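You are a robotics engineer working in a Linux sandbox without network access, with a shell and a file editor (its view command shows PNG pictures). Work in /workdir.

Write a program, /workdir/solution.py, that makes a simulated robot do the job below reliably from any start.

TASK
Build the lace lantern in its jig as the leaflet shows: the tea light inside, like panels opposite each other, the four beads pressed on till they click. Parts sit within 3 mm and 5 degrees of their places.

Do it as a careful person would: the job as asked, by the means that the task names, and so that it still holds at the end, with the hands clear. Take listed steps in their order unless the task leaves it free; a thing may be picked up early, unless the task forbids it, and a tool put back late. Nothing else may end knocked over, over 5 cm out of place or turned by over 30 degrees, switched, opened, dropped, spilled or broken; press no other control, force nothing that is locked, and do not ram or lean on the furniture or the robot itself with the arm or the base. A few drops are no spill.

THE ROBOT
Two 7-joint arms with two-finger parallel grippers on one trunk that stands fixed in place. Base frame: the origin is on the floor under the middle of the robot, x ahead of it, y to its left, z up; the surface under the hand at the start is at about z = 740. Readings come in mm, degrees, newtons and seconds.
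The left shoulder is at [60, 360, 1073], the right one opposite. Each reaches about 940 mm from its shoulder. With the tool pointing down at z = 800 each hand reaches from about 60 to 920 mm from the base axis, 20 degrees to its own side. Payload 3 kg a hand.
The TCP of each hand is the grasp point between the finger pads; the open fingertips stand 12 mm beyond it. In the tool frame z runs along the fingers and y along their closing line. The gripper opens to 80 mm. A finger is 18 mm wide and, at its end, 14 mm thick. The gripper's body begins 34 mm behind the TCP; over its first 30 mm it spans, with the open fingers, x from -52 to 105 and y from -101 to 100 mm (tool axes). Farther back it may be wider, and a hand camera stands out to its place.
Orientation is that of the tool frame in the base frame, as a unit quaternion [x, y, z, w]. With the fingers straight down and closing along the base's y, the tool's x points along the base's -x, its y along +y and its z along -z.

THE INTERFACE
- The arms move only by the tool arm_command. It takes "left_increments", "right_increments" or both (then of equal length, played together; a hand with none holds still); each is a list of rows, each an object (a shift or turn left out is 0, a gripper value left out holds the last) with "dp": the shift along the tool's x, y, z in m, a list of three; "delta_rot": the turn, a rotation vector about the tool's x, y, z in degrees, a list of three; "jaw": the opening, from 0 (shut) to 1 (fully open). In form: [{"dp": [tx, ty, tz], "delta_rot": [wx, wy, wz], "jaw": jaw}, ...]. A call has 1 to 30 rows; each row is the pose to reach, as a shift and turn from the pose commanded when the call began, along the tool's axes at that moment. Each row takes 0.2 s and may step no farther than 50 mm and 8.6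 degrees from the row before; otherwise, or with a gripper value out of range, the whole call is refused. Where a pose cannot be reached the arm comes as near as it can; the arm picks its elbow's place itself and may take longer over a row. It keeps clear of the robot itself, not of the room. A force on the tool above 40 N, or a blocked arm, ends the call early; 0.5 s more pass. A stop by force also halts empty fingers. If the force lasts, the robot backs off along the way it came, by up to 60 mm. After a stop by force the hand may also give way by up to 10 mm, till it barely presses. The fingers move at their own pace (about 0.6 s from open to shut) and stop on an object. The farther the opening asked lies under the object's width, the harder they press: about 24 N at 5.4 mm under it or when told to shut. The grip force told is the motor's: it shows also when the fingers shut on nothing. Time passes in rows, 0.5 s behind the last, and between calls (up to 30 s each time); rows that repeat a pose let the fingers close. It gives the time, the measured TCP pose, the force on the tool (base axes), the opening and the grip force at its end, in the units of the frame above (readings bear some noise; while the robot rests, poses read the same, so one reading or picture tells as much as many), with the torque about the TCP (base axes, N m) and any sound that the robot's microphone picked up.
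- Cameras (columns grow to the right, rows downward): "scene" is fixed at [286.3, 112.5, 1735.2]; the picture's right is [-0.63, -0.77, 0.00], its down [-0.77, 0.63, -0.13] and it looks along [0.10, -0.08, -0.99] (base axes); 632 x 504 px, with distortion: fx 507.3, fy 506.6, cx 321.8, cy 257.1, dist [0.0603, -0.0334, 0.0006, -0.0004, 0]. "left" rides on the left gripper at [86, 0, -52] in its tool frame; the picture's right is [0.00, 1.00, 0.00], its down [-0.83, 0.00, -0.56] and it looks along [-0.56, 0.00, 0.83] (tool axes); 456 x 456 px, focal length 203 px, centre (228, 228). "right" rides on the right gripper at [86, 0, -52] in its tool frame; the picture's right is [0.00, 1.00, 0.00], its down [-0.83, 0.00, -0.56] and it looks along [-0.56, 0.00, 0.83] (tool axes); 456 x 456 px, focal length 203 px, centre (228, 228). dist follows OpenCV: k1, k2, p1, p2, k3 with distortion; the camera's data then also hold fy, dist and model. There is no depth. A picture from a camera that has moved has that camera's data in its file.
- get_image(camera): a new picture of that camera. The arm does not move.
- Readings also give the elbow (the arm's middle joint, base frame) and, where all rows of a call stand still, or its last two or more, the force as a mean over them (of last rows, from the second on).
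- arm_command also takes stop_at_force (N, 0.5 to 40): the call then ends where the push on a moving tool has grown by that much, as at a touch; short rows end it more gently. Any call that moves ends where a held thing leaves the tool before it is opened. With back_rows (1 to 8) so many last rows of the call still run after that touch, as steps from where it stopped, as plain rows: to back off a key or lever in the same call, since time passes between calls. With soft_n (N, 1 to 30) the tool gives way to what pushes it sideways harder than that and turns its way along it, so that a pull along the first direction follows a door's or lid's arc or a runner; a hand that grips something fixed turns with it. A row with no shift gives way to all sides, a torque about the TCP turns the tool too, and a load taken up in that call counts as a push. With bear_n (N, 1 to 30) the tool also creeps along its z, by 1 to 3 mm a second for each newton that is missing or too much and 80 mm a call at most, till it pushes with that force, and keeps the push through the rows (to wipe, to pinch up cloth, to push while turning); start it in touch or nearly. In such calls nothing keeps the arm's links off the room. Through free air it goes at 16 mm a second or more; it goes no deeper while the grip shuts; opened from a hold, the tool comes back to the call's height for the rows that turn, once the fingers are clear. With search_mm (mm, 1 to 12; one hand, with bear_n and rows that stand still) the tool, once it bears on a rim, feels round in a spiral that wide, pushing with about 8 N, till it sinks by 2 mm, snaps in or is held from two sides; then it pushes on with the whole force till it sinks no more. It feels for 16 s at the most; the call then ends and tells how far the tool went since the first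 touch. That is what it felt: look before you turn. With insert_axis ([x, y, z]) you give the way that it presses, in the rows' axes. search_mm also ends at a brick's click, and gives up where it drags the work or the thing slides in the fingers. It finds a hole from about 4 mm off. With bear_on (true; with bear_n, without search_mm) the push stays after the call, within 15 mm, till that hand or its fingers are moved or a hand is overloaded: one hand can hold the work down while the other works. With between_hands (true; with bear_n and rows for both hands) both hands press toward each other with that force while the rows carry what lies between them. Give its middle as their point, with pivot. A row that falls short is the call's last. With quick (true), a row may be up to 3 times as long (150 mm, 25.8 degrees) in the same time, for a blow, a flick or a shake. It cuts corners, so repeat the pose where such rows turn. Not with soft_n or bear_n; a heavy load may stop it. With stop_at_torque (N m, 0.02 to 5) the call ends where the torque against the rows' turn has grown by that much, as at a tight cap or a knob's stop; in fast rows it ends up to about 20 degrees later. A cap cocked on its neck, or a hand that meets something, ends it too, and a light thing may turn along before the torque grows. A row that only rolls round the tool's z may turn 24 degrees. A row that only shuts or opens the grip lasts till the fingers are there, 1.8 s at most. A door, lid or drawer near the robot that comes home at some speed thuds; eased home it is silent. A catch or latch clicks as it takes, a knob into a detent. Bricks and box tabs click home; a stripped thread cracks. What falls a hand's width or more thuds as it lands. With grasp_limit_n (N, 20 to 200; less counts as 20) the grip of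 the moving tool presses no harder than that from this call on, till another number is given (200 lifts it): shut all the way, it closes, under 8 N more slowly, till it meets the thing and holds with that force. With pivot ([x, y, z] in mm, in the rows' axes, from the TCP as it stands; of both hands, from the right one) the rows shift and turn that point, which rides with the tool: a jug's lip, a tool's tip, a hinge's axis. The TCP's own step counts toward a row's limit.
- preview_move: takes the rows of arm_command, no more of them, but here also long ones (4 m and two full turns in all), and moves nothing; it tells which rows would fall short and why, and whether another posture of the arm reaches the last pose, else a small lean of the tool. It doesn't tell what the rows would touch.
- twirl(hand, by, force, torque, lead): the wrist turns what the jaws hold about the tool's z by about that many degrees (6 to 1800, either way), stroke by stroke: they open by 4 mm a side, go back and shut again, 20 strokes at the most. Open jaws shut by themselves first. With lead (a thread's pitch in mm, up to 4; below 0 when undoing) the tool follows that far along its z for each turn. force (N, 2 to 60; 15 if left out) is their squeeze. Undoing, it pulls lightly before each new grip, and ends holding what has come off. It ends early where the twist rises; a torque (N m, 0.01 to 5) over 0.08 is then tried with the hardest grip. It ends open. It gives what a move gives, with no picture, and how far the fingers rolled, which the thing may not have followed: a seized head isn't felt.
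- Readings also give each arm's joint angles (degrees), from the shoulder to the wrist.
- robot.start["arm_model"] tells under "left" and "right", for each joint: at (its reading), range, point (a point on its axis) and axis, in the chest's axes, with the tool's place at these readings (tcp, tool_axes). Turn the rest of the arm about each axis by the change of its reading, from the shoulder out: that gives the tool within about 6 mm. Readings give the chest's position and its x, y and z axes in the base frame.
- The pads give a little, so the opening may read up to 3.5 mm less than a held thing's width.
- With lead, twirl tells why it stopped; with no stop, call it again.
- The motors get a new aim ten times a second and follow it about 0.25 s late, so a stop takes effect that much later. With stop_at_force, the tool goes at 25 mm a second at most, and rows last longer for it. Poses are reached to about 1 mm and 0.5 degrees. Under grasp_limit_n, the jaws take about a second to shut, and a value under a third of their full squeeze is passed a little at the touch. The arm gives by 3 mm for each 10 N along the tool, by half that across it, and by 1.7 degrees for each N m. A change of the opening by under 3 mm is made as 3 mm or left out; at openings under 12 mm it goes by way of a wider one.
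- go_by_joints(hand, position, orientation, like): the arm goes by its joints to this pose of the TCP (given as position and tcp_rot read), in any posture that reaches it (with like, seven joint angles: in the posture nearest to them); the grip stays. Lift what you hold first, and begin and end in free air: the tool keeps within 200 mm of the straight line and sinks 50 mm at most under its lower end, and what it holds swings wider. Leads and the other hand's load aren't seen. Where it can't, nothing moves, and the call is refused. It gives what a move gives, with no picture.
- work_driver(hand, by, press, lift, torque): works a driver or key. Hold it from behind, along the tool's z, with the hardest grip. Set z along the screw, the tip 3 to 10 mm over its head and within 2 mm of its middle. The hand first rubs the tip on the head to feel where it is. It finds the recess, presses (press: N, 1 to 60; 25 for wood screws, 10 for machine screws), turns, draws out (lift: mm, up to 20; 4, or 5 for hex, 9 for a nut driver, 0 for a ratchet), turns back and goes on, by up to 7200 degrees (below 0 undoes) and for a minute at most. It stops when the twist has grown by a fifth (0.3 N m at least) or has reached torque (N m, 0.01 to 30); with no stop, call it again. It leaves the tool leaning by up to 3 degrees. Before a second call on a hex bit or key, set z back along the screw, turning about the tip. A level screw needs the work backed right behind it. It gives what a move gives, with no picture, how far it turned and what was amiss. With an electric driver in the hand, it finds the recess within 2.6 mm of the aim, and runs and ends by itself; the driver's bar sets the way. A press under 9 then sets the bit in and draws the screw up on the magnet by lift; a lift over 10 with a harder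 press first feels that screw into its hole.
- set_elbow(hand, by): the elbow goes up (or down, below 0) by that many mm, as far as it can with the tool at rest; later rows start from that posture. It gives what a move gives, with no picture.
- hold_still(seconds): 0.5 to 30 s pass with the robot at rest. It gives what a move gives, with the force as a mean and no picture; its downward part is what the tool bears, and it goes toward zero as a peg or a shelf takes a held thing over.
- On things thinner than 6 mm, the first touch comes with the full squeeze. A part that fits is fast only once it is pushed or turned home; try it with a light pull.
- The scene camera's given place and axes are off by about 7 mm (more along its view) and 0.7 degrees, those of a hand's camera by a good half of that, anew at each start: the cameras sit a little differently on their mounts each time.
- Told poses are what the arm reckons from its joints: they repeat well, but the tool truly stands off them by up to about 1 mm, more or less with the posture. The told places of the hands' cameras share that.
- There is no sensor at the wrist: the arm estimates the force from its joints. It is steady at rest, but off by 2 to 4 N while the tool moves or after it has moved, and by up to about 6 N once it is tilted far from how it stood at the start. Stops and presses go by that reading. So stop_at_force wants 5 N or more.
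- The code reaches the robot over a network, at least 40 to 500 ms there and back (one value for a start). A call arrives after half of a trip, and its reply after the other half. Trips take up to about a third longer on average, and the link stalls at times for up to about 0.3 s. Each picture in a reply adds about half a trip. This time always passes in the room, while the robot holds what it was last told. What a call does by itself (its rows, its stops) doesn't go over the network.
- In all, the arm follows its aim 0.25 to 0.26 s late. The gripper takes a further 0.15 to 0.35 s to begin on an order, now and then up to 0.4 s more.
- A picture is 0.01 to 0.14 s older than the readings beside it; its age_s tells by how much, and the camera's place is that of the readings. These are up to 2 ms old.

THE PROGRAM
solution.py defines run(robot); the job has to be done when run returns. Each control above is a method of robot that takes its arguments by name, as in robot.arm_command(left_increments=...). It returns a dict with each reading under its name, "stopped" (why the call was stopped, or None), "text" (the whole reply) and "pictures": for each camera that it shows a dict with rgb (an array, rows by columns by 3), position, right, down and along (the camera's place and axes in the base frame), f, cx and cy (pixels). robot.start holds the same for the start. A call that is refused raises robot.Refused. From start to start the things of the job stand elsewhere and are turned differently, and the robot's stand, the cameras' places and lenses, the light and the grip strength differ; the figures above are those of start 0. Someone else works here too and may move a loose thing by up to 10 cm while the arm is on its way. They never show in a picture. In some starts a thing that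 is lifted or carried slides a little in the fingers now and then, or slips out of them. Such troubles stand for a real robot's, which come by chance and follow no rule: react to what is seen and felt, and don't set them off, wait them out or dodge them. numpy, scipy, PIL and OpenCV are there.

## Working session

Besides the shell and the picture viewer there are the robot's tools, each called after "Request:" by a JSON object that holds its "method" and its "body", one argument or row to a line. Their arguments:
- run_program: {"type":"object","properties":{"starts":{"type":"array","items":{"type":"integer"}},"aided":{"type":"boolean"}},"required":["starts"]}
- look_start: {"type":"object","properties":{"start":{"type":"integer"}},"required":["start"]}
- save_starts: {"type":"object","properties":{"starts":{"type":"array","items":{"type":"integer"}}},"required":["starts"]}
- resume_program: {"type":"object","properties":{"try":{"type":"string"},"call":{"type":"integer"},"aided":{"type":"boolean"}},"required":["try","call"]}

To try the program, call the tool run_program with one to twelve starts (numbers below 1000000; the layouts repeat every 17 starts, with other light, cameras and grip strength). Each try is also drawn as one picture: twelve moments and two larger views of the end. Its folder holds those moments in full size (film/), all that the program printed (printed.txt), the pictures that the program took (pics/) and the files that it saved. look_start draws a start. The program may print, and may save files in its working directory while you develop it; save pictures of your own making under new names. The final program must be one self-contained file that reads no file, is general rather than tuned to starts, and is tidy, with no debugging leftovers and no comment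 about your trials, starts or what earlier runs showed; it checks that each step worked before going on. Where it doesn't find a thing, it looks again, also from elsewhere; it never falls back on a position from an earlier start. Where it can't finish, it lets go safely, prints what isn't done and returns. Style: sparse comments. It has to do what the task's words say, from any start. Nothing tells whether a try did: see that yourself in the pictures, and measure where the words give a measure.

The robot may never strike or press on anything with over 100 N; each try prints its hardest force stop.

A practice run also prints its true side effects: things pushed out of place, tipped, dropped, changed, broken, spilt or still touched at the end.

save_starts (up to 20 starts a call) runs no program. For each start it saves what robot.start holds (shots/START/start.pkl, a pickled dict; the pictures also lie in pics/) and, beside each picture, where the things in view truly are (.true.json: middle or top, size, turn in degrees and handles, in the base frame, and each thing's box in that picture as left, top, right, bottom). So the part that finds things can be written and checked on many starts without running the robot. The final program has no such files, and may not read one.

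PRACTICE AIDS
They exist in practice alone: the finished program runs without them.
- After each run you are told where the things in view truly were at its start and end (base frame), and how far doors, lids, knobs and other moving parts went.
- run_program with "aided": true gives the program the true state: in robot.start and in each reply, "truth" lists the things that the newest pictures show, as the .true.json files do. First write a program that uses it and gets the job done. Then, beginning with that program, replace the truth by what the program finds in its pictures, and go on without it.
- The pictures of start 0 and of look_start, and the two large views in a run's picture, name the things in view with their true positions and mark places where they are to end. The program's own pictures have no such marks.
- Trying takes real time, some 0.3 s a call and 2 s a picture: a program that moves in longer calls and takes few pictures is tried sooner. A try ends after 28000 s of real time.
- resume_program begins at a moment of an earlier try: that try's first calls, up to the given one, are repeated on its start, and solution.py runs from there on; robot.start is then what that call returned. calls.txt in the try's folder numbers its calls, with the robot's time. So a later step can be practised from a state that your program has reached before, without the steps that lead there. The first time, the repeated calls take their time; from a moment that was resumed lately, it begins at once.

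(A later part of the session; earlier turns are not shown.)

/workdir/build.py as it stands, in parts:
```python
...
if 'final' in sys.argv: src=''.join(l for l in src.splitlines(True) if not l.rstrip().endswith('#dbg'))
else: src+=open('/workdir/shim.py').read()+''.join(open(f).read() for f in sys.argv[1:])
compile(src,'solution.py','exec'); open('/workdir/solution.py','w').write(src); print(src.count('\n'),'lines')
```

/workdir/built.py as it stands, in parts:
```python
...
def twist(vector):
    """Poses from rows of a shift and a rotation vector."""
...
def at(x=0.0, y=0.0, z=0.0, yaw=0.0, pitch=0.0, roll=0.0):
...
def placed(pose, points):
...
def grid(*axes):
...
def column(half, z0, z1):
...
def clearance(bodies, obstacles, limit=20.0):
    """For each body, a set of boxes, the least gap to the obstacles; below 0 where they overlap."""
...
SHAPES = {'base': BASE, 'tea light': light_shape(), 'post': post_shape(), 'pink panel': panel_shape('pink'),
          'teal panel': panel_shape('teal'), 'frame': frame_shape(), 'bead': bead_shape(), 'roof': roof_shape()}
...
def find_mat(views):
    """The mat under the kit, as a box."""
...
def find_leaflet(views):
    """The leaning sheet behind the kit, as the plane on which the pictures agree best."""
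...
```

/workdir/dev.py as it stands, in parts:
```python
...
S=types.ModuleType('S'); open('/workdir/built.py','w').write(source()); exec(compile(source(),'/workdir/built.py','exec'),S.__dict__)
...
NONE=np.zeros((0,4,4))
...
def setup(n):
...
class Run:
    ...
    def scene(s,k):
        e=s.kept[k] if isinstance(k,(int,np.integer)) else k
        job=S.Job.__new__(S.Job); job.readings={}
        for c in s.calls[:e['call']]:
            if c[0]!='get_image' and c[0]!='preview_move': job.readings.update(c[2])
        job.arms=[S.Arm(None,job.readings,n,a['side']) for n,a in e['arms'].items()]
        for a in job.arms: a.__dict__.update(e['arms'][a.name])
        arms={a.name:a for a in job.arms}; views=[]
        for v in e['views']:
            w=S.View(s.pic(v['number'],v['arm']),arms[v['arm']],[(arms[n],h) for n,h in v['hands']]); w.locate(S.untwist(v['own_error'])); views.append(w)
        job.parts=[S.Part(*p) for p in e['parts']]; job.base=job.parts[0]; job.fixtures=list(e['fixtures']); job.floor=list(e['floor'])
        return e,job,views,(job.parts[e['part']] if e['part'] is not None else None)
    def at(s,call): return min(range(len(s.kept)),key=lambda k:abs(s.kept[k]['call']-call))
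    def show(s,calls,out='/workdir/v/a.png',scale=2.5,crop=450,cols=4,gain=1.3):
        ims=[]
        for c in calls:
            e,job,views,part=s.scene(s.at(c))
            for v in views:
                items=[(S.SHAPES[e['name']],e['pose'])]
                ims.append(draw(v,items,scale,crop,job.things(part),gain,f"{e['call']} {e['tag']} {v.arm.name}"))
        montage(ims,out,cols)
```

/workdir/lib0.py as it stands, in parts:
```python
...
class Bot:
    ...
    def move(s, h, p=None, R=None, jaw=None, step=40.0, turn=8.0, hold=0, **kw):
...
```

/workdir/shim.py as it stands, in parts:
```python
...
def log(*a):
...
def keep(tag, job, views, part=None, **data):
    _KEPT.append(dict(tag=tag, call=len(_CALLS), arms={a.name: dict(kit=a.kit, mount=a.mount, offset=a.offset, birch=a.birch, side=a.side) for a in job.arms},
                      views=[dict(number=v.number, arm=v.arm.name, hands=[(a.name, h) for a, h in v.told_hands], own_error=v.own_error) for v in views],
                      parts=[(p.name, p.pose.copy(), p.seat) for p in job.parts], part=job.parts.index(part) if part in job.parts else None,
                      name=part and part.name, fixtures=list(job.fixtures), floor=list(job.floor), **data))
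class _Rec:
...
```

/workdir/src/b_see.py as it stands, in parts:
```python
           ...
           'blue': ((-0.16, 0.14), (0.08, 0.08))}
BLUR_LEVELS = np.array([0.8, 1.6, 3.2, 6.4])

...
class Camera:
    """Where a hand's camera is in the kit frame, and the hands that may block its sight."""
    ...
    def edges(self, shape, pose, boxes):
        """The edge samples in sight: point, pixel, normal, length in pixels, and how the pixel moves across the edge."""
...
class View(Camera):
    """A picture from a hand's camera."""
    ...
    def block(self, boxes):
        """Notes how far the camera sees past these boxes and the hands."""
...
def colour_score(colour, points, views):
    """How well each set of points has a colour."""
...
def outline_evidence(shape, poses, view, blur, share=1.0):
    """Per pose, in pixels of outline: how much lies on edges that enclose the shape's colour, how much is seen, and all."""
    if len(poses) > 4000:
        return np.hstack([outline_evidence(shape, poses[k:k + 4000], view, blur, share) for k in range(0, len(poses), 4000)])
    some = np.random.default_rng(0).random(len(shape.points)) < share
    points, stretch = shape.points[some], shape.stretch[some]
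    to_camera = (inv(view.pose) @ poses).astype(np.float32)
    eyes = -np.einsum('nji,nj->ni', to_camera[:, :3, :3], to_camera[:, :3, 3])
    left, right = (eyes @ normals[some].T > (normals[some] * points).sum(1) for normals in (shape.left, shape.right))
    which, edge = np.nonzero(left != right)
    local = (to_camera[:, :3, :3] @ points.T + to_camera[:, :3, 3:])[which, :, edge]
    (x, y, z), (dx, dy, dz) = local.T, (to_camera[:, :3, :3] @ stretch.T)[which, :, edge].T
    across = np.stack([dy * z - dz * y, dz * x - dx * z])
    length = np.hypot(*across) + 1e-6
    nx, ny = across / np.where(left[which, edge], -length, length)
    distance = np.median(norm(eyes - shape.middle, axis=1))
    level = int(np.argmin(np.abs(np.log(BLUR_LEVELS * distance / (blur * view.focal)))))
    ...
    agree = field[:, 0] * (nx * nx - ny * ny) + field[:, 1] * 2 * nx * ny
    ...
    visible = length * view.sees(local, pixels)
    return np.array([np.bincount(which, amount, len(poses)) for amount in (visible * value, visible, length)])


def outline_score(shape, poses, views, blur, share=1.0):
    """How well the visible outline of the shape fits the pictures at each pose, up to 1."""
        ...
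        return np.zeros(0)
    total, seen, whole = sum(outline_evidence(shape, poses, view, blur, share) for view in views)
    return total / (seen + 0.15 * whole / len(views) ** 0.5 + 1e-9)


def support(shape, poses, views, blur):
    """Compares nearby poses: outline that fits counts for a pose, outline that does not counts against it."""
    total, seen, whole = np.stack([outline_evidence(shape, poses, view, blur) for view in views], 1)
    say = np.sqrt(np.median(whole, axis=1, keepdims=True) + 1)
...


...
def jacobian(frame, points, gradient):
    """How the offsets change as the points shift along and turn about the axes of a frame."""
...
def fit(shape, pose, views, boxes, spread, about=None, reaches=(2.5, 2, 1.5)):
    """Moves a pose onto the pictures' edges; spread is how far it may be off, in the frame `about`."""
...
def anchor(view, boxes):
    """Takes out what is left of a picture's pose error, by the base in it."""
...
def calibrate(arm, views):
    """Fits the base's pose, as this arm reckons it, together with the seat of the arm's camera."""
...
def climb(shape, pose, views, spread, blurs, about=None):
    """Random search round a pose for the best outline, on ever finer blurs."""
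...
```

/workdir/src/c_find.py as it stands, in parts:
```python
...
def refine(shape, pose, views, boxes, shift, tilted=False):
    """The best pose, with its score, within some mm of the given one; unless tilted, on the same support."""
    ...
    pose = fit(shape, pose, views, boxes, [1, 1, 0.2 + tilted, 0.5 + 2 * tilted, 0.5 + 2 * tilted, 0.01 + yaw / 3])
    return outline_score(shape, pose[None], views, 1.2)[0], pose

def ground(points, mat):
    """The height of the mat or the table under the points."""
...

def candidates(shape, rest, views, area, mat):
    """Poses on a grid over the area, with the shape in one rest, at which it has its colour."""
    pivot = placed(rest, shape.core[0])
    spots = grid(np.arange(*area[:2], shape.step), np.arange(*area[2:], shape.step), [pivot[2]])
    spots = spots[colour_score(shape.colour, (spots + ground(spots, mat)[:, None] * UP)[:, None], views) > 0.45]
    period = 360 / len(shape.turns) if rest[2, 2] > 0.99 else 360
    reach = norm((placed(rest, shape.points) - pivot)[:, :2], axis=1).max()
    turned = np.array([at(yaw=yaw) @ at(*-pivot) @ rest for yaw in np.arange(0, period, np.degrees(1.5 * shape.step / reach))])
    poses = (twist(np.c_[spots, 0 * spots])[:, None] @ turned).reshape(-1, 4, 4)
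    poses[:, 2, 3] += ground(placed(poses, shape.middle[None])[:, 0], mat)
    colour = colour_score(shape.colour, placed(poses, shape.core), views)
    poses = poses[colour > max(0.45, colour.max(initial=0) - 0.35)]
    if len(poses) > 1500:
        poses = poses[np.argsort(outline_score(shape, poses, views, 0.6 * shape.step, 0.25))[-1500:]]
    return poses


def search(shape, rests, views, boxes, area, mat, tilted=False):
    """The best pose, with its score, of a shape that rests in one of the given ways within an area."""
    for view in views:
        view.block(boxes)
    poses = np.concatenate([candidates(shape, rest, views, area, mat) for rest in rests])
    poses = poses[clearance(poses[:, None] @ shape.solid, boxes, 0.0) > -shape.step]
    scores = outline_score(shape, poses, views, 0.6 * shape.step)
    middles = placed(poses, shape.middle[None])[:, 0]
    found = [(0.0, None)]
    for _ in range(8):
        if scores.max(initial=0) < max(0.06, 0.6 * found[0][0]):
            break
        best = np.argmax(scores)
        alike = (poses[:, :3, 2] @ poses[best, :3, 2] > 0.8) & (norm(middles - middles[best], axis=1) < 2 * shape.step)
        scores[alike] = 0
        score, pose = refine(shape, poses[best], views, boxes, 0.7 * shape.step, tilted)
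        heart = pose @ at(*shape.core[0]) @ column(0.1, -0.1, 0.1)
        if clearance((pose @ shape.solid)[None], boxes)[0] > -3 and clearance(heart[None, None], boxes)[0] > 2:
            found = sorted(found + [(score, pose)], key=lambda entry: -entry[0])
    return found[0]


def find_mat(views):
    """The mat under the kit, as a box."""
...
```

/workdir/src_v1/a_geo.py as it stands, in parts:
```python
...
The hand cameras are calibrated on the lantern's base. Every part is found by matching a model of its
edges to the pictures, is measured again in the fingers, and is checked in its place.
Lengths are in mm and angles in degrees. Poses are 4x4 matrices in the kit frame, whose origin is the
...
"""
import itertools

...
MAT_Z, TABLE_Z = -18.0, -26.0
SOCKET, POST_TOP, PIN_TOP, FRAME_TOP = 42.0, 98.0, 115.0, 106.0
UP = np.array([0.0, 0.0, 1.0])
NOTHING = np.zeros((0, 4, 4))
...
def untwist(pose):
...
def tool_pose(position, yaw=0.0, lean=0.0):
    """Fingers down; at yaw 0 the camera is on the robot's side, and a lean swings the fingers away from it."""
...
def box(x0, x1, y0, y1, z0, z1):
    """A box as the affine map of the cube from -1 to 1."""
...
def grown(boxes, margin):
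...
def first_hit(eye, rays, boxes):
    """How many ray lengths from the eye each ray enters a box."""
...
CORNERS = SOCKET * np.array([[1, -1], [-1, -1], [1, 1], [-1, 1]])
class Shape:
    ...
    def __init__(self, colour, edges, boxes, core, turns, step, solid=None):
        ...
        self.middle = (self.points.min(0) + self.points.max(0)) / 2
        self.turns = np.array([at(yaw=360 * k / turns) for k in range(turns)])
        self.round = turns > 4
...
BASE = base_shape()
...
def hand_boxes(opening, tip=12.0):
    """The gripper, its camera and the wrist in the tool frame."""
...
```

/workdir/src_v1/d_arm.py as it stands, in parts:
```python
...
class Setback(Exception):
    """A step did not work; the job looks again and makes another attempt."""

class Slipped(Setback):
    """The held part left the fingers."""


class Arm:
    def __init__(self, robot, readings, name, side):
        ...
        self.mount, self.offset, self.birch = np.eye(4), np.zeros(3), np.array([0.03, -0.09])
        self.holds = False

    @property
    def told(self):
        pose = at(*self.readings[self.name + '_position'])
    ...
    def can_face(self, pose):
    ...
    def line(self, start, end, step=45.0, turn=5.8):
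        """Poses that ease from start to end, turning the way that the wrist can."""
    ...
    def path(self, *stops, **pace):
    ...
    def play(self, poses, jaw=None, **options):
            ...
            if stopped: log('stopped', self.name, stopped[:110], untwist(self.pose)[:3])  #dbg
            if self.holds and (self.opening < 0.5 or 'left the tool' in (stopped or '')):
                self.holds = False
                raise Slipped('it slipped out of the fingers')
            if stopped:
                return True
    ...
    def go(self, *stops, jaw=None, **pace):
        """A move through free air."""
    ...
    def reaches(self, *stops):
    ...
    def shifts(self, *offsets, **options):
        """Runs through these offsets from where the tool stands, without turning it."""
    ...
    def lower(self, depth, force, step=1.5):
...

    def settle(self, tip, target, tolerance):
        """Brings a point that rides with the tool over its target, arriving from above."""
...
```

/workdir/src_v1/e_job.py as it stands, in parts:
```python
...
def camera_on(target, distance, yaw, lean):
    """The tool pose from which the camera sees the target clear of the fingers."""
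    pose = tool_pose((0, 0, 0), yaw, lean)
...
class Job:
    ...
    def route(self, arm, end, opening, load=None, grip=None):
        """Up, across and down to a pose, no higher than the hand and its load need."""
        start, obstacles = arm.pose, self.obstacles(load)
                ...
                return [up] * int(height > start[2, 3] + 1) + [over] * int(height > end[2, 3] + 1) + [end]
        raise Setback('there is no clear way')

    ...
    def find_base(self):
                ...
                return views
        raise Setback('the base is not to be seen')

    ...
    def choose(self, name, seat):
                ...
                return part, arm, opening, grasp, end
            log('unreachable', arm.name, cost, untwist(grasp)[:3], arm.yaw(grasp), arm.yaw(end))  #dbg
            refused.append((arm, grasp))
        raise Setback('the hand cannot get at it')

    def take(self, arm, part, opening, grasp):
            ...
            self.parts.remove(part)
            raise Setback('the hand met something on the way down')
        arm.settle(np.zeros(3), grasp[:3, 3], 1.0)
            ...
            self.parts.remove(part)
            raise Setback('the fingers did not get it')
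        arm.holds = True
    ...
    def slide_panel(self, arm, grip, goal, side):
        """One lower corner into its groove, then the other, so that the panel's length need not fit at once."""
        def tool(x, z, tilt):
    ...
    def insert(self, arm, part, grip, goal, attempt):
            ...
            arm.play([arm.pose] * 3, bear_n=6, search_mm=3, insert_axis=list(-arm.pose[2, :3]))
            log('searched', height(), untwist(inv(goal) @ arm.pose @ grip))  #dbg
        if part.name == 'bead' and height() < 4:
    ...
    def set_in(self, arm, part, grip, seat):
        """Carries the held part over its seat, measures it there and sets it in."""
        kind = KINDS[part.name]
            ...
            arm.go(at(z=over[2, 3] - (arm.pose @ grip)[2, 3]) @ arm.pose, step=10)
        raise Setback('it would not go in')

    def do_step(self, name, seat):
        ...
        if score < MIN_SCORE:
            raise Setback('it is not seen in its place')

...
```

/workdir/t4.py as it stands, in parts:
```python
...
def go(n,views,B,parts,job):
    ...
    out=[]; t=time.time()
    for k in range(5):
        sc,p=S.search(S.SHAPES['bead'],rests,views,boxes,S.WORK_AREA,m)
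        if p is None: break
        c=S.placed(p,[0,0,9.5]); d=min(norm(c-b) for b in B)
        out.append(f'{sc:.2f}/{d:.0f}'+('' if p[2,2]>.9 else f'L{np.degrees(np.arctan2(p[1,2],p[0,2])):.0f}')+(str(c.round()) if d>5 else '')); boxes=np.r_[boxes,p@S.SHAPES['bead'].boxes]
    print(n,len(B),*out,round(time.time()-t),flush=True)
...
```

```bash
cd /workdir && python3 - <<'E'
s=open('src/c_find.py').read()
old=s[s.index("def candidates"):s.index("def find_mat")]
new='''def candidates(shape, rest, views, area, mat):
    """The likeliest poses on a grid over the area, with the shape in one rest."""
    def best(poses, count):
        return poses if len(poses) <= count else poses[np.argsort(outline_score(shape, poses, views, 0.6 * shape.step, 0.3))[-count:]]
    pivot = placed(rest, shape.core[0])
    spots = grid(np.arange(*area[:2], shape.step), np.arange(*area[2:], shape.step), [pivot[2]])
    spots[:, 2] += ground(spots, mat)
    spots = spots[colour_score(shape.colour, spots[:, None], views) > 0.45]
    poses = twist(np.c_[spots, 0 * spots]) @ at(*-pivot) @ rest
    reach = norm((placed(rest, shape.points) - pivot)[:, :2], axis=1).max()
    if reach < 15:
        poses = best(poses, 1000)
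    yaws = np.arange(0, 360 / len(shape.turns) if rest[2, 2] > 0.99 else 360, np.degrees(1.5 * shape.step / reach))
    poses = (poses[:, None] @ np.array([inv(rest) @ at(*pivot, yaw) @ at(*-pivot) @ rest for yaw in yaws])).reshape(-1, 4, 4)
    poses[:, 2, 3] = rest[2, 3] + ground(placed(poses, shape.middle[None])[:, 0], mat)
    colour = colour_score(shape.colour, placed(poses, shape.core), views)
    return best(poses[colour > max(0.45, colour.max(initial=0) - 0.35)], 1500)


def fits_in(shape, pose, boxes):
    heart = pose @ at(*shape.core[0]) @ column(0.1, -0.1, 0.1)
    return clearance((pose @ shape.solid)[None], boxes)[0] > -3 and clearance(heart[None, None], boxes)[0] > 2


def search(shape, rests, views, boxes, area, mat, count=1, tilted=False):
    """The best scores and poses of so many shapes that rest in one of the given ways within an area."""
    for view in views:
        view.block(boxes)
    poses = np.concatenate([candidates(shape, rest, views, area, mat) for rest in rests])
    poses = poses[clearance(poses[:, None] @ shape.solid, boxes, 0.0) > -shape.step]
    scores = outline_score(shape, poses, views, 0.6 * shape.step)
    middles = placed(poses, shape.middle[None])[:, 0]
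    tried, found = [], []
    while len(tried) < 3 + 6 * count and scores.max(initial=0) > (0.6 * found[count - 1][0] if len(found) >= count else 0.05):
        best = np.argmax(scores)
        alike = (poses[:, :3, 2] @ poses[best, :3, 2] > 0.8) & (norm(middles - middles[best], axis=1) < 2 * shape.step)
        scores[alike] = 0
        tried.append(refine(shape, poses[best], views, boxes, 0.7 * shape.step, tilted))
        found = []
        for score, pose in sorted(tried, key=lambda entry: -entry[0]):
            if fits_in(shape, pose, np.concatenate([boxes] + [other @ shape.boxes for _, other in found])):
                found.append((score, pose))
        for score, pose in found:
            scores[(norm(middles - placed(pose, shape.middle), axis=1) < 3 * shape.step) & (scores < 0.7 * score)] = 0
    return found[:count]


'''
open('src/c_find.py','w').write(s.replace(old,new))
s=open('src/b_see.py').read()
s=s.replace("""    return np.array([np.bincount(which, amount, len(poses)) for amount in (visible * value, visible, length)])
""","""    value *= visible
    total, seen, whole, pull_x, pull_y = (np.bincount(which, amount, len(poses))
                                          for amount in (value, visible, length, value * nx, value * ny))
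    return np.array([total, seen, whole, np.hypot(pull_x, pull_y)])
""")
s=s.replace("""    total, seen, whole = sum(outline_evidence(shape, poses, view, blur, share) for view in views)
    return total / (seen""","""    total, seen, whole, lopsided = sum(outline_evidence(shape, poses, view, blur, share) for view in views)
    return (total - LOP * lopsided) / (seen""")
s=s.replace("    total, seen, whole = np.stack([outline_evidence","    total, seen, whole, _ = np.stack([outline_evidence")
s=s.replace("BLUR_LEVELS = np","LOP = 0.5\nBLUR_LEVELS = np")
open('src/b_see.py','w').write(s)
s=open('t4.py').read()
s=s.replace("""    for k in range(5):
        sc,p=S.search(S.SHAPES['bead'],rests,views,boxes,S.WORK_AREA,m)
        if p is None: break
""","""    for sc,p in S.search(S.SHAPES['bead'],rests,views,boxes,S.WORK_AREA,m,5):
""").replace("; boxes=np.r_[boxes,p@S.SHAPES['bead'].boxes]","")
open('t4.py','w').write(s)
E
export OMP_NUM_THREADS=1 OPENBLAS_NUM_THREADS=1; (python3 t4.py 1 3 5 7 9 11 > o1.txt 2>&1 &); python3 t4.py 2 4 6 8 10 12; sleep 4; cat o1.txt
```

```text
2 4 0.76/1 0.64/1 0.59/1 0.44/1 0.24/225L-91[119. 198. -18.] 7
4 4 0.76/1 0.76/1 0.68/1 0.62/0 0.16/280L-92[140. 209. -18.] 14
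6 4 0.77/0 0.73/1 0.36/0L153 0.21/1 0.16/114L-88[  82. -373.  -18.] 14
8 4 0.76/1 0.71/1 0.70/1 0.65/1 0.14/87L88[-104. -368.  -18.] 14
10 4 0.68/1 0.59/1 0.31/2L3 0.26/1 0.18/144L-96[ 186. -358.  -18.] 13
12 4 0.75/1 0.71/1 0.62/1 0.13/120L-90[  64. -371.  -18.] 0.13/221L-84[-105. -369.  -18.] 16
1 4 0.72/1 0.54/1 0.38/1 0.16/166L-85[ -37. -376.  -18.] 0.15/159L-89[-104. -371.  -18.] 14
3 4 0.74/1 0.67/1 0.36/1 0.22/1 0.15/70L91[-104. -368.  -18.] 14
5 4 0.74/1 0.71/1 0.67/1 0.30/1 0.15/61L97[ 117. -267.  -18.] 15
7 4 0.69/1 0.61/1 0.47/1 0.40/1 0.14/334[ -3. 375. -17.] 15
9 4 0.60/1 0.57/1 0.52/1 0.32/0 0.18/151L169[ -87. -359.  -18.] 8
11 4 0.70/1 0.68/1 0.35/1 0.28/1 0.15/211L86[-105. -367.  -18.] 15
```

```bash
cd /workdir && python3 - <<'E'
s=open('src/b_see.py').read()
s=s.replace("""    value *= visible
    total, seen, whole, pull_x, pull_y = (np.bincount(which, amount, len(poses))
                                          for amount in (value, visible, length, value * nx, value * ny))
    return np.array([total, seen, whole, np.hypot(pull_x, pull_y)])
""","""    return np.array([np.bincount(which, amount, len(poses)) for amount in (visible * value, visible, length)])
""")
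s=s.replace("""    total, seen, whole, lopsided = sum(outline_evidence(shape, poses, view, blur, share) for view in views)
    return (total - LOP * lopsided) / (seen""","""    total, seen, whole = sum(outline_evidence(shape, poses, view, blur, share) for view in views)
    return total / (seen""")
s=s.replace("    total, seen, whole, _ = np.stack([outline_evidence","    total, seen, whole = np.stack([outline_evidence")
s=s.replace("LOP = 0.5\n","")
s=s.replace('''def support(shape''','''def distinct_score(shape, poses, views, blur, share=1.0):
    """The outline score, less what a small shape would also get beside it on a long edge."""
    scores = outline_score(shape, poses, views, blur, share)
    if shape.radius > 15:
        return scores
    beside = np.array([[outline_score(shape, at(*(way * shift)) @ poses, views, blur, share) for shift in (-20, 20)]
                       for way in np.eye(3)[:2]])
    return scores - np.maximum(beside.mean(1).max(0), 0)


def support(shape''')
open('src/b_see.py','w').write(s)
s=open('src/a_geo.py').read()
s=s.replace("""        self.turns = np.array([at(yaw""","""        self.radius = norm(self.points - self.middle, axis=1).max()
        self.turns = np.array([at(yaw""")
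open('src/a_geo.py','w').write(s)
s=open('src/c_find.py').read()
s=s.replace("return outline_score(shape, pose[None], views, 1.2)[0], pose","return distinct_score(shape, pose[None], views, 1.2)[0], pose")
s=s.replace("    scores = outline_score(shape, poses, views, 0.6 * shape.step)","    scores = distinct_score(shape, poses, views, 0.6 * shape.step)")
s=s.replace("""    if reach < 15:
        poses = best(poses, 1000)
""","""    if shape.radius < 15:
        poses = best(poses, 3000)
        poses = poses[np.argsort(distinct_score(shape, poses, views, 0.6 * shape.step, 0.3))[-500:]]
""")
open('src/c_find.py','w').write(s)
E
export OMP_NUM_THREADS=1 OPENBLAS_NUM_THREADS=1; (python3 t4.py 1 3 5 7 9 11 > o1.txt 2>&1 &); python3 t4.py 2 4 6 8 10 12; sleep 6; cat o1.txt
```

```text
2 4 0.79/1 0.67/1 0.63/1 0.49/1 0.16/292L-91[133. 264. -18.] 17
4 4 0.79/1 0.79/1 0.71/1 0.65/0 0.14/204L85[-104. -368.  -18.] 16
6 4 0.79/0 0.75/1 0.38/0L153 0.28/1 0.14/109L63[  41. -361.  -18.] 15
8 4 0.79/1 0.76/1 0.73/1 0.68/1 0.13/179[  14. -364.  -17.] 15
10 4 0.71/1 0.67/1 0.35/2L3 0.29/1 0.21/150[ -68. -370.  -17.] 13
12 4 0.78/1 0.74/1 0.64/1 0.20/1 0.13/337[ 26. 361. -17.] 15
1 4 0.78/1 0.60/1 0.45/1 0.30/1 0.17/166L-85[ -37. -376.  -18.] 13
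3 4 0.77/1 0.71/1 0.43/1 0.30/1 0.13/131[ -37. -373.  -17.] 17
5 4 0.77/1 0.70/1 0.70/1 0.37/1 0.09/11L-75[100. 157. -10.] 16
7 4 0.72/1 0.64/1 0.52/1 0.44/1 0.13/238L85[-104. -368.  -18.] 15
9 4 0.64/1 0.63/1 0.55/1 0.41/0 0.22/147L2[ -84. -352.  -18.] 10
11 4 0.73/1 0.72/1 0.40/1 0.31/1 0.14/165L73[  38. -368.  -18.] 16
```

```bash
cd /workdir && rm src/e_job.py && cat > src/e_kit.py <<'E'


# The kit

class Kind:
    """A kind of part: how it is held, how deep it goes into its seat, how it comes and how it may land."""

    def __init__(self, name, count, width, contacts, reaches, depth, rests, falls):
        self.name, self.count, self.width, self.depth = name, count, width, depth
        self.shape = SHAPES[name]
        self.rests, self.falls = ([self.resting(pose) for pose in poses] for poses in (rests, falls))
        grips = [(tool_pose(contact, 0, lean) @ at(z=-reach), 0.4 * (j + k))
                 for (j, contact), (k, reach) in itertools.product(enumerate(contacts), enumerate(reaches))
                 for lean in range(-100, 101, 10)]
        poses, costs = map(np.array, zip(*grips))
        free = clearance(poses[:, None] @ hand_boxes(width + 10), self.shape.boxes) > 2.5
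        self.grips = (self.shape.turns[:, None] @ poses[free]).reshape(-1, 4, 4)
        self.costs = np.tile(costs[free], len(self.shape.turns))
        self.opening = max(width + 11, 14)

    def resting(self, pose):
        """The pose moved so that its height is that of the part's lowest point."""
        return at(z=pose[2, 3] - placed(pose, self.shape.points)[:, 2].min()) @ pose


def tipped(*angles, lifts=(0,)):
    return [at(z=lift, pitch=angle) for angle in angles for lift in lifts]


PANEL_FALLS = [at(roll=roll) @ at(pitch=pitch) for roll in (90, 78, 62, 45, 28, 12) for pitch in (0, 90)] + [at(z=17, roll=90)]
KINDS = {kind.name: kind for kind in (
    Kind('post', 4, 16, [(0, 0, 80), (0, 0, 86)], (6, 10), 12, [at(z=2)],
         tipped(90, lifts=(0, 14, 18)) + tipped(0, lifts=(18,)) + tipped(15, 35, 55, 72, 82, 98, 108, 125, 145)),
    Kind('pink panel', 2, 2, [(0, 0, 82.5)], (3.5, 6.5), POST_TOP, [at()], PANEL_FALLS),
    Kind('teal panel', 2, 2, [(0, 0, 82.5)], (3.5, 6.5), POST_TOP, [at()], PANEL_FALLS),
    Kind('roof', 1, 16, [(0, 0, 39)], (3, 6), 6, [at()], tipped(0, lifts=(16, 124)) + tipped(15, 30, 50, 122)),
    Kind('frame', 1, 27, [(0, 40.5, 4)], (2, 5, 9), 17, [at(z=8)], tipped(0, lifts=(0, 16, 133)) + tipped(8, 18, 35, 55, 75)),
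    Kind('tea light', 1, 38, [(0, 0, 12)], (7, 9), 5, [at()], tipped(0, lifts=(18,)) + tipped(20, 90, 136)),
    Kind('bead', 4, 16, [(0, 0, 8), (0, 0, 11)], (5.5, 8.5), 9, tipped(0, 90), tipped(0, 90, lifts=(16, 124))))}

# The leaflet's steps: each part's kind and its seat.
STEPS = ([('tea light', at(z=-5))] + [('post', at(x, y)) for x, y in CORNERS]
         + [('pink panel', at(x, 0, 0, 90)) for x in (SOCKET, -SOCKET)]
         + [('teal panel', at(0, y)) for y in (SOCKET, -SOCKET)] + [('frame', at(z=POST_TOP))]
         + [('bead', at(x, y, FRAME_TOP)) for x, y in CORNERS] + [('roof', at(z=FRAME_TOP - 6))])
WORK_AREA = (-235, 200, -420, 420)
FAINT, CLEAR = 0.15, 0.42


class Part:
    """A part where it was last seen, and how well; seat is set once it is built in."""

    def __init__(self, name, pose, score=1.0, seat=None):
        self.name, self.shape, self.pose, self.score, self.seat = name, SHAPES[name], pose, score, seat
        self.sure = score > CLEAR and pose[2, 2] > 0.99

    @property
    def middle(self):
        return placed(self.pose, self.shape.middle)


def misfit(shape, pose, seat):
    """The seat turned the way that is nearest to the pose, and how far the pose is off it in mm and degrees."""
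    options = seat @ shape.turns
    seat = options[np.argmax((options[:, :3, :3] * pose[:3, :3]).sum((1, 2)))]
    if shape.round:
        seat = seat @ at(yaw=untwist(inv(seat) @ pose)[5])
    return seat, norm(placed(pose, shape.middle) - placed(seat, shape.middle)), norm(untwist(inv(seat) @ pose)[3:])


def around(point, reach):
    return point[0] - reach, point[0] + reach, point[1] - reach, point[1] + reach


class Table:
    """What is known to be on the table."""

    def __init__(self):
        self.base = Part('base', np.eye(4), seat=np.eye(4))
        self.parts = [self.base]
        self.fixtures = [at(yaw=90 * k) @ box(61, 68, -42, 42, MAT_Z, -6) for k in range(4)]
        self.mat = box(-600, 600, -900, 900, TABLE_Z, MAT_Z)
        self.lost_at, self.ghosts = {}, []

    def things(self, *without):
        return np.concatenate([self.fixtures, [at(z=-1) @ self.mat]]
                              + [part.pose @ part.shape.boxes for part in self.parts if part not in without])

    def obstacles(self, *without):
        return np.r_[self.things(*without), [self.mat, box(-600, 600, -900, 900, -100, TABLE_Z)]]

    def loose(self, name):
        return [part for part in self.parts if part.name == name and part.seat is None]

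    def seated(self, name, near, within):
        return [part for part in self.parts if part.name == name and part.seat is not None
                and norm(part.seat[:2, 3] - near[:2, 3]) < within]

    def forget(self, part):
        if part in self.parts:
            self.parts.remove(part)
        self.lost_at[part.name] = part.middle

    def spot(self, name, views, area, count=1, fallen=False):
        """New parts of a kind that the pictures show in an area."""
        kind = KINDS[name]
        boxes = np.concatenate([self.things()] + [ghost.pose @ ghost.shape.boxes for ghost in self.ghosts if ghost.name == name])
        found = search(kind.shape, kind.rests, views, boxes, area, self.mat, count)
        if fallen:
            other = search(kind.shape, kind.falls, views, boxes, area, self.mat, count, tilted=True)
            found = sorted(found + [(score - 0.05, pose) for score, pose in other], key=lambda entry: -entry[0])[:count]
        log('spot', name, *[(score, untwist(pose)) for score, pose in found])  #dbg
        return [Part(name, pose, score) for score, pose in found if score > FAINT]

    def follow(self, part, views, shift):
        boxes = self.things(part)
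        for view in views:
            view.block(boxes)
        return refine(part.shape, part.pose, views, boxes, shift)

    def survey(self, views):
        self.fixtures.append(find_leaflet(views))
        self.mat = find_mat(views)
        for name, kind in KINDS.items():
            self.parts += self.spot(name, views, WORK_AREA, kind.count)
        for part in self.parts[1:]:
            part.score, part.pose = self.follow(part, views, 2)
            part.sure = part.score > CLEAR and part.pose[2, 2] > 0.99
        self.note_holders()

    def note_holders(self):
        """Adds the stand and the rails that the parts came in to the obstacles."""
        posts, frames, pinks, teals = ([part.pose for part in self.loose(name) if part.sure]
                                       for name in ('post', 'frame', 'pink panel', 'teal panel'))
        if posts:
            (x0, y0), (x1, y1) = np.min(posts, 0)[:2, 3] - 11, np.max(posts, 0)[:2, 3] + 11
            self.fixtures.append(box(x0, x1, y0, y1, MAT_Z, -4.5))
        self.fixtures += [pose @ box(-31, 31, y - 4, y + 4, 0, 17) for pose in pinks + teals for y in (-6.5, 6.5)]
        self.fixtures += [at(*pose[:3, 3]) @ box(-42, 42, y - 6, y + 6, -8, -0.5) for pose in frames for y in (-40, 40)]

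    def check(self, part, views):
        """Measures a part that should be in its seat, and gives its score."""
        boxes, foot = self.things(part), at(*part.seat[:3, 3])
        for view in views:
            view.block(boxes)
        seat, twirl = misfit(part.shape, part.pose, part.seat)[0], 0.01 if part.shape.round else 1.0
        play, tilt = (0.25, 0.8) if part.name == 'post' else (0.7, 0.3)
        pose = climb(part.shape, seat, views, [play, play, 0, tilt, tilt, twirl], (1.6, 1.2, 0.9), foot)
        part.pose = fit(part.shape, pose, views, boxes, [play, play, 0.5, tilt, tilt, twirl], foot)
        score = outline_score(part.shape, part.pose[None], views, 1.2)[0]
        log('  check', part.name, score, untwist(inv(foot) @ part.pose @ inv(seat) @ foot))  #dbg
        return score

    def goal(self, part, seat, views):
        """The seat as the parts that form it really stand."""
        if part.name in ('tea light', 'post'):
            return seat
        if part.name in ('bead', 'roof'):
            frame = self.seated('frame', seat, 100)[0]
            self.check(frame, views)
            actual = frame.pose @ inv(misfit(frame.shape, frame.pose, frame.seat)[0]) @ seat
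            return at(*(actual - seat)[:2, 3]) @ seat
        posts = self.seated('post', seat, 70 if part.name == 'frame' else 50)
        for post in posts:
            self.check(post, views)
        feet = np.array([post.seat[:2, 3] - seat[:2, 3] for post in posts])
        leans = np.array([placed(post.pose, POST_TOP * UP)[:2] - post.seat[:2, 3] for post in posts])
        yaw = np.degrees((feet[:, 0] * leans[:, 1] - feet[:, 1] * leans[:, 0]).sum() / (feet ** 2).sum())
        return at(*(seat[:3, 3] + [*leans.mean(0), 0]), yaw) @ at(*-seat[:3, 3]) @ seat

    def held_pose(self, part, tool, views):
        """Measures a part in the fingers, where it can slide and swing in the plane of the pads."""
        shape, boxes, twirl = part.shape, self.things(part), 0.01 if part.shape.round else 1.0
        for view in views:
            view.block(boxes)
        kept = fit(shape, part.pose, views, boxes, [0.7, 0.5, 0.7, 0.4, 0.5, twirl], tool, (3, 2.5, 2, 1.5))
        swings = twist(grid([0], [0], [0], [0], np.arange(-15, 15.1, 1.5), [0]))
        slides = grid(np.arange(-6, 6.1, 1.5), [0], np.arange(-9, 30, 1.5))
        slides = np.r_[slides, np.arange(3, 30, 1.5)[:, None] * -tool[2, :3] * [1, 0, 1]]
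        poses = (tool @ twist(np.c_[slides, 0 * slides])[:, None] @ swings @ inv(tool) @ kept).reshape(-1, 4, 4)
        slid = poses[np.argmax(support(shape, poses, views, 1.2))]
        slid = fit(shape, slid, views, boxes, [1.5, 0.3, 1.5, 0.3, 1.5, twirl], tool, (3, 2.5, 2, 1.5))
        old, new = support(shape, np.array([kept, slid]), views, 1.0)
        log('held', old, untwist(inv(tool) @ kept @ inv(part.pose) @ tool), new, untwist(inv(tool) @ slid @ inv(part.pose) @ tool))  #dbg
        return slid if new > 1.05 * old + 0.02 else kept


# Planning a grasp

Plan = collections.namedtuple('Plan', 'cost part arm opening grasp end')


def room(tools, opening, obstacles):
    """The least gap round the hand as it comes straight down to each pose."""
    hand = hand_boxes(opening, 9.0)
    gaps = np.full(len(tools), 12.0)
    for height in (0, 15, 40, 75, 115):
        free = gaps > 3.5
        gaps[free] = np.minimum(gaps[free], clearance((at(z=height) @ tools[free])[:, None] @ hand, obstacles, 12.0))
    return gaps


def effort(arm, tools, opening, obstacles):
    """How awkward each tool pose is for the arm; infinite where the hand does not fit."""
    lean = np.degrees(np.arccos(np.clip(-tools[:, 2, 2], -1, 1)))
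    wrist = placed(arm.kit @ tools, [[0, 0, -210]])[:, 0] - [60, 360 * arm.side, 1073]
    costs = (lean / 25) ** 2 + np.abs(arm.yaw(tools) + 40 * arm.side) / 120 + norm(wrist, axis=1) / 300
    usable = arm.can_face(tools) & (np.abs(tools[:, 2, 1]) < 0.4) & (lean < 95)
    usable[usable] = room(tools[usable], opening, obstacles) > 3.5
    costs[usable] += (12 - room(at(z=8) @ tools[usable], opening, obstacles)) / 4
    return np.where(usable, costs, np.inf)


def plans(arms, part, pose, seat, obstacles, wider=0):
    """Ways to take a part from a pose to a seat."""
    kind, found = KINDS[part.name], []
    down = np.flatnonzero((pose @ kind.grips)[:, 2, 2] < -0.6)
    tools, finals = pose @ kind.grips[down], {}
    for arm, margin in itertools.product(arms, (7, 0)):
        opening = kind.opening + margin + wider
        costs = kind.costs[down] + (margin == 0) + effort(arm, tools, opening, obstacles)
        for k in np.argsort(costs)[:min(60, np.isfinite(costs).sum())]:
            ends = seat @ kind.shape.turns @ kind.grips[down[k]]
            key = arm, down[k] % (len(kind.grips) // len(kind.shape.turns))
            if key not in finals:
                finals[key] = ends, effort(arm, ends, kind.opening + wider, obstacles)
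            ends, more = finals[key]
            more = more + np.abs(arm.yaw(ends) - arm.yaw(tools[k])) / 300
            found += [Plan(costs[k] + more[j], part, arm, opening, tools[k], ends[j])
                      for j in np.argsort(more)[:4] if np.isfinite(more[j])]
    return found
E
cat > src/f_job.py <<'E'


# The job

CAMERA = np.array([[0, -0.829, -0.559, 86], [1, 0, 0, 0], [0, -0.559, 0.829, -52], [0, 0, 0, 1]])


def camera_on(target, distance, yaw, lean):
    """The tool pose from which the camera sees the target clear of the fingers."""
    pose = tool_pose((0, 0, 0), yaw, lean)
    return at(*(target - placed(pose, CAMERA[:3, 3] + distance * np.array([-0.375, 0, 0.927])))) @ pose


def apart(one, other):
    return norm(untwist(inv(one) @ other))


class Job:
    def __init__(self, robot):
        self.robot, self.readings = robot, dict(robot.start)
        self.arms = [Arm(robot, self.readings, 'left', 1), Arm(robot, self.readings, 'right', -1)]
        self.table = Table()

    def other(self, arm):
        return self.arms[arm is self.arms[0]]

    def look(self, arm):
        picture = self.robot.get_image(camera=arm.name)['pictures'][arm.name]
        return View(picture, arm, [(each, each.told @ hand_boxes(each.opening)) for each in self.arms])

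    # Moving

    def route(self, arm, end, opening):
        """Up, across and down to a pose, no higher than the hand and its load need."""
        start, body, obstacles = arm.pose, hand_boxes(opening), self.table.obstacles(arm.load)
        if arm.load:
            load = grown(arm.grip @ arm.load.shape.boxes, 8)
            body = np.r_[body, load, at(z=15) @ load]
        if norm((end - start)[:2, 3]) < 6 and norm(untwist(inv(start) @ end)[3:]) < 5:
            return [end]
        for height in max(start[2, 3], end[2, 3]) + np.arange(0, 260, 15):
            up, over = (at(z=height - pose[2, 3]) @ pose for pose in (start, end))
            across = np.array([up] + arm.line(up, over, 20, 8))
            if clearance(across[:, None] @ body, obstacles).min() > 12:
                return [up] * int(height > start[2, 3] + 1) + [over] * int(height > end[2, 3] + 1) + [end]
        raise Setback('there is no clear way')

    def travel(self, arm, end, opening=80):
        if apart(end, arm.pose) > 3 or abs(opening - arm.opening) > 4:
            if arm.pose[2, 3] < 190 and opening > arm.opening + 4:
                arm.go(at(z=min(100, 195 - arm.pose[2, 3])) @ arm.pose)
            arm.go(*self.route(arm, end, max(opening, arm.opening)), jaw=opening)

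    def step_aside(self, arm):
        """Tells whether the arm had to move."""
        pose = inv(arm.kit) @ tool_pose((470, 420 * arm.side, 1080), -20 * arm.side)
        needed = apart(pose, arm.pose) > 10
        if needed:
            self.travel(arm, pose)
        return needed

    def gap(self, poses, busy):
        """How far an open hand at each pose is from the other hand at any of its poses."""
        hands = (np.array(busy)[:, None] @ hand_boxes(60)).reshape(-1, 4, 4)
        return clearance(np.array(poses)[:, None] @ hand_boxes(80), hands, 60.0)

    def make_way(self, arm, stops):
        """Has the idle hand give way if need be; tells whether the arm can then go through the stops."""
        idle = self.other(arm)
        if self.gap([idle.pose], arm.path(*stops, step=80, turn=30))[0] < 50:
            self.step_aside(idle)
        return arm.reaches(*stops) or self.step_aside(idle) and arm.reaches(*stops)

    def watch(self, holder, end):
        """Brings the idle hand to where it sees best how the part sits between the other hand's pads."""
        arm, part, tool = self.other(holder), holder.load, holder.pose
        part.pose = tool @ holder.grip
        target = 0.7 * placed(part.pose, part.shape.middle * 0.5) + 0.3 * placed(end @ holder.grip, part.shape.middle * 0.5)
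        poses = [camera_on(target, distance, -yaw * arm.side, lean) for yaw in range(-15, 136, 15)
                 for distance, lean in ((240, 45), (270, 30), (290, 48), (320, 32), (380, 25))]
        poses = np.array([arm.pose] + poses)
        busy = [at(z=10) @ tool, (tool + end) / 2, end]
        clear = (self.gap(poses, busy) > 25) & (clearance(poses[:, None] @ hand_boxes(80), self.table.obstacles(), 30.0) > 25)
        poses, merits = poses[clear], []
        for pose in poses:
            camera = Camera(pose @ CAMERA, np.r_[tool @ hand_boxes(holder.opening), pose @ hand_boxes(80)])
            points, _, _, length, gradient = camera.edges(part.shape, part.pose, self.table.things(part))
            slopes = jacobian(tool, points, gradient)[:, [0, 2, 4]]
            merits.append(np.linalg.slogdet(slopes.T * length @ slopes + np.eye(3))[1] + 1.5 * (apart(pose, arm.pose) < 1))
        for k in np.argsort(merits)[::-1][:10]:
            stops = self.route(arm, poses[k], 80)
            if self.gap(arm.path(*stops, step=60, turn=20), [tool]).min() > 15 and arm.reaches(*stops):
                self.travel(arm, poses[k])
                log('watch', merits[k], max(merits), untwist(poses[k] @ CAMERA)[:3], arm.yaw(poses[k]))  #dbg
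                if holder.reaches(end):
                    return
        self.step_aside(arm)

    # Looking round

    def tour(self, arm, stops):
        """Pictures from those of the poses that the arm reaches."""
        views = []
        for pose in stops:
            if self.make_way(arm, self.route(arm, pose, 80)):
                self.travel(arm, pose)
                views.append(self.look(arm))
        return views

    def views_of(self, target, distance):
        """Pictures of a place from several sides, from no nearer than the distance."""
        arm, obstacles, stops = self.arms[int(target[1] < 0)], self.table.obstacles(), []
        things = self.table.things()
        things = things[clearance(things[:, None], (at(*target) @ column(1, -1, 1))[None]) > 3]
        for yaw in (55, -5, -65, -125):
            poses = np.array([camera_on(target, distance + more, yaw * arm.side, lean)
                              for more in (0, 40, 80, 130) for lean in (10, -10, 25)])
            for pose in poses[clearance(poses[:, None] @ hand_boxes(80), obstacles, 25.0) > 20]:
                eye = placed(pose, CAMERA[:3, 3])
                if first_hit(eye, (target - eye)[None], things)[0] > 1:
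                    stops.append(pose)
                    break
        if len(stops) < 2:
            stops += [camera_on(target, 330, yaw * arm.side, -15) for yaw in (0, -90)]
        return self.tour(arm, sorted(stops, key=arm.yaw, reverse=arm.yaw(arm.pose) * arm.side > -35 * arm.side))

    def find_base(self):
        for x, y in ((540, 200), (470, 140), (620, 260)):
            views = []
            for arm in self.arms:
                arm.go(inv(arm.kit) @ tool_pose((x, y * arm.side, 1120), 0, -20), jaw=80)
                views.append(self.look(arm))
            for score, pose in search(BASE, [at(z=-MAT_Z)], views, NOTHING, around((0, 0), 250), self.table.mat):
                log('base', score, untwist(pose))  #dbg
                if score > 0.25:
                    pose = misfit(BASE, np.eye(4), at(*pose[:2, 3], 0, untwist(pose)[5]))[0]
                    for arm in self.arms:
                        arm.kit = arm.kit @ pose
                    return views
        raise Setback('the base is not to be seen')

    def prepare(self):
        """Finds the base, calibrates each hand's camera on it and takes stock."""
        views = self.find_base()
        unknown = [box(-250, 150, -400, 400, MAT_Z, 115), box(150, 400, -400, 400, MAT_Z, 60), box(240, 400, -400, 400, 60, 240)]
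        self.table.fixtures += unknown
        for arm in self.arms:
            stops = [tool_pose((30, y * arm.side, 230), 0, -20) for y in (230, 90)]
            stops += [camera_on(np.zeros(3), 240, yaw * arm.side, lean) for yaw, lean in ((65, -5), (0, 20), (-70, -5))]
            stops += [camera_on(80 * UP, 300, -50 * arm.side, 30)]
            self.step_aside(self.other(arm))
            views += self.tour(arm, stops)
            calibrate(arm, [view for view in views if view.arm is arm])
            log('cal', arm.name, untwist(arm.kit), untwist(arm.mount), [norm(v.own_error[:3, 3]).round(2) for v in views if v.arm is arm])  #dbg
        del self.table.fixtures[-len(unknown):]
        self.table.survey(views)
        keep('survey', self, views)  #dbg

    def confirm(self, part, fallen):
        """Close looks at a doubtful part; tells whether it is there."""
        views = self.views_of(part.middle, 110 + 2.5 * part.shape.radius)
        self.table.forget(part)
        found = self.table.spot(part.name, views, around(part.middle, 15 + part.shape.radius), fallen=fallen) if views else []
        keep('confirm', self, views, part=part, pose=(found or [part])[0].pose)  #dbg
        if found and found[0].score > (FAINT if part.name == 'bead' else 0.25):
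            found[0].sure = True
            self.table.parts += found
            return True
        self.table.ghosts.append(part)
        return False

    def hunt(self, name):
        """Looks for a missing part round the place where it was lost, then all over the table."""
        last = self.table.lost_at.get(name, np.zeros(3))
        places = sorted(grid([-120, 80], [-270, -90, 90, 270]), key=lambda place: norm(place - last[:2]))
        for x, y in [np.clip(last[:2], (-160, -330), (100, 330))] + places:
            views = self.views_of(np.array([x, y, 10]), 260)
            keep('hunt', self, views)  #dbg
            for part in self.table.spot(name, views, around((x, y), 140), 2, fallen=True) if views else []:
                self.table.parts.append(part)
                if self.confirm(part, True):
                    return
        self.table.ghosts.clear()
        raise Setback('it is not to be found')

    def lantern_views(self):
        """A picture from each hand, tied to the base."""
        views = [self.look(arm) for arm in self.arms]
        for view in views:
            anchor(view, self.table.things(self.table.base))
        return views

    # Taking a part

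    def choose(self, options):
        """The easiest of the plans that the arms can carry out."""
        refused = []
        for plan in sorted(options, key=lambda plan: plan.cost):
            arm, grasp, end = plan.arm, plan.grasp, plan.end
            if len(refused) > 30 or any(each is arm and min(apart(pose, grasp), apart(pose, end)) < 18 for each, pose in refused):
                continue
            way = self.route(arm, grasp, plan.opening)
            if self.make_way(arm, way + [at(z=130) @ grasp, at(z=130) @ end, end]):
                log('plan', plan.part.name, arm.name, plan.cost, plan.opening, plan.part.middle, 'yaw', arm.yaw(grasp), arm.yaw(end), 'grip', untwist(inv(plan.part.pose) @ grasp)[:3], 'lean', np.degrees(np.arccos([-grasp[2, 2], -end[2, 2]])))  #dbg
                return plan
            refused.append((arm, end if arm.reaches(*way) else grasp))
            log('unreachable', arm.name, plan.cost, untwist(grasp)[:3], arm.yaw(grasp), arm.yaw(end), refused[-1][1] is end)  #dbg
        return None

    def take(self, plan):
        """Looks at the part once more from just above, and grips it."""
        arm, part, kind, table = plan.arm, plan.part, KINDS[plan.part.name], self.table
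        self.travel(arm, at(z=40) @ plan.grasp, plan.opening)
        views = [self.look(arm)]
        score, pose = table.follow(part, views, 1.5)
        rest = at(*-part.pose[:2, 3], -ground(part.middle, table.mat)) @ part.pose
        nearby = search(part.shape, [rest], views, table.things(part), around(part.middle, 40 + part.shape.radius), table.mat)
        log('hover', part.score, score, untwist(pose @ inv(part.pose) @ at(*part.middle)) - np.r_[part.middle, 0, 0, 0], 'nearby', *[(s, (p - part.pose)[:3, 3]) for s, p in nearby])  #dbg
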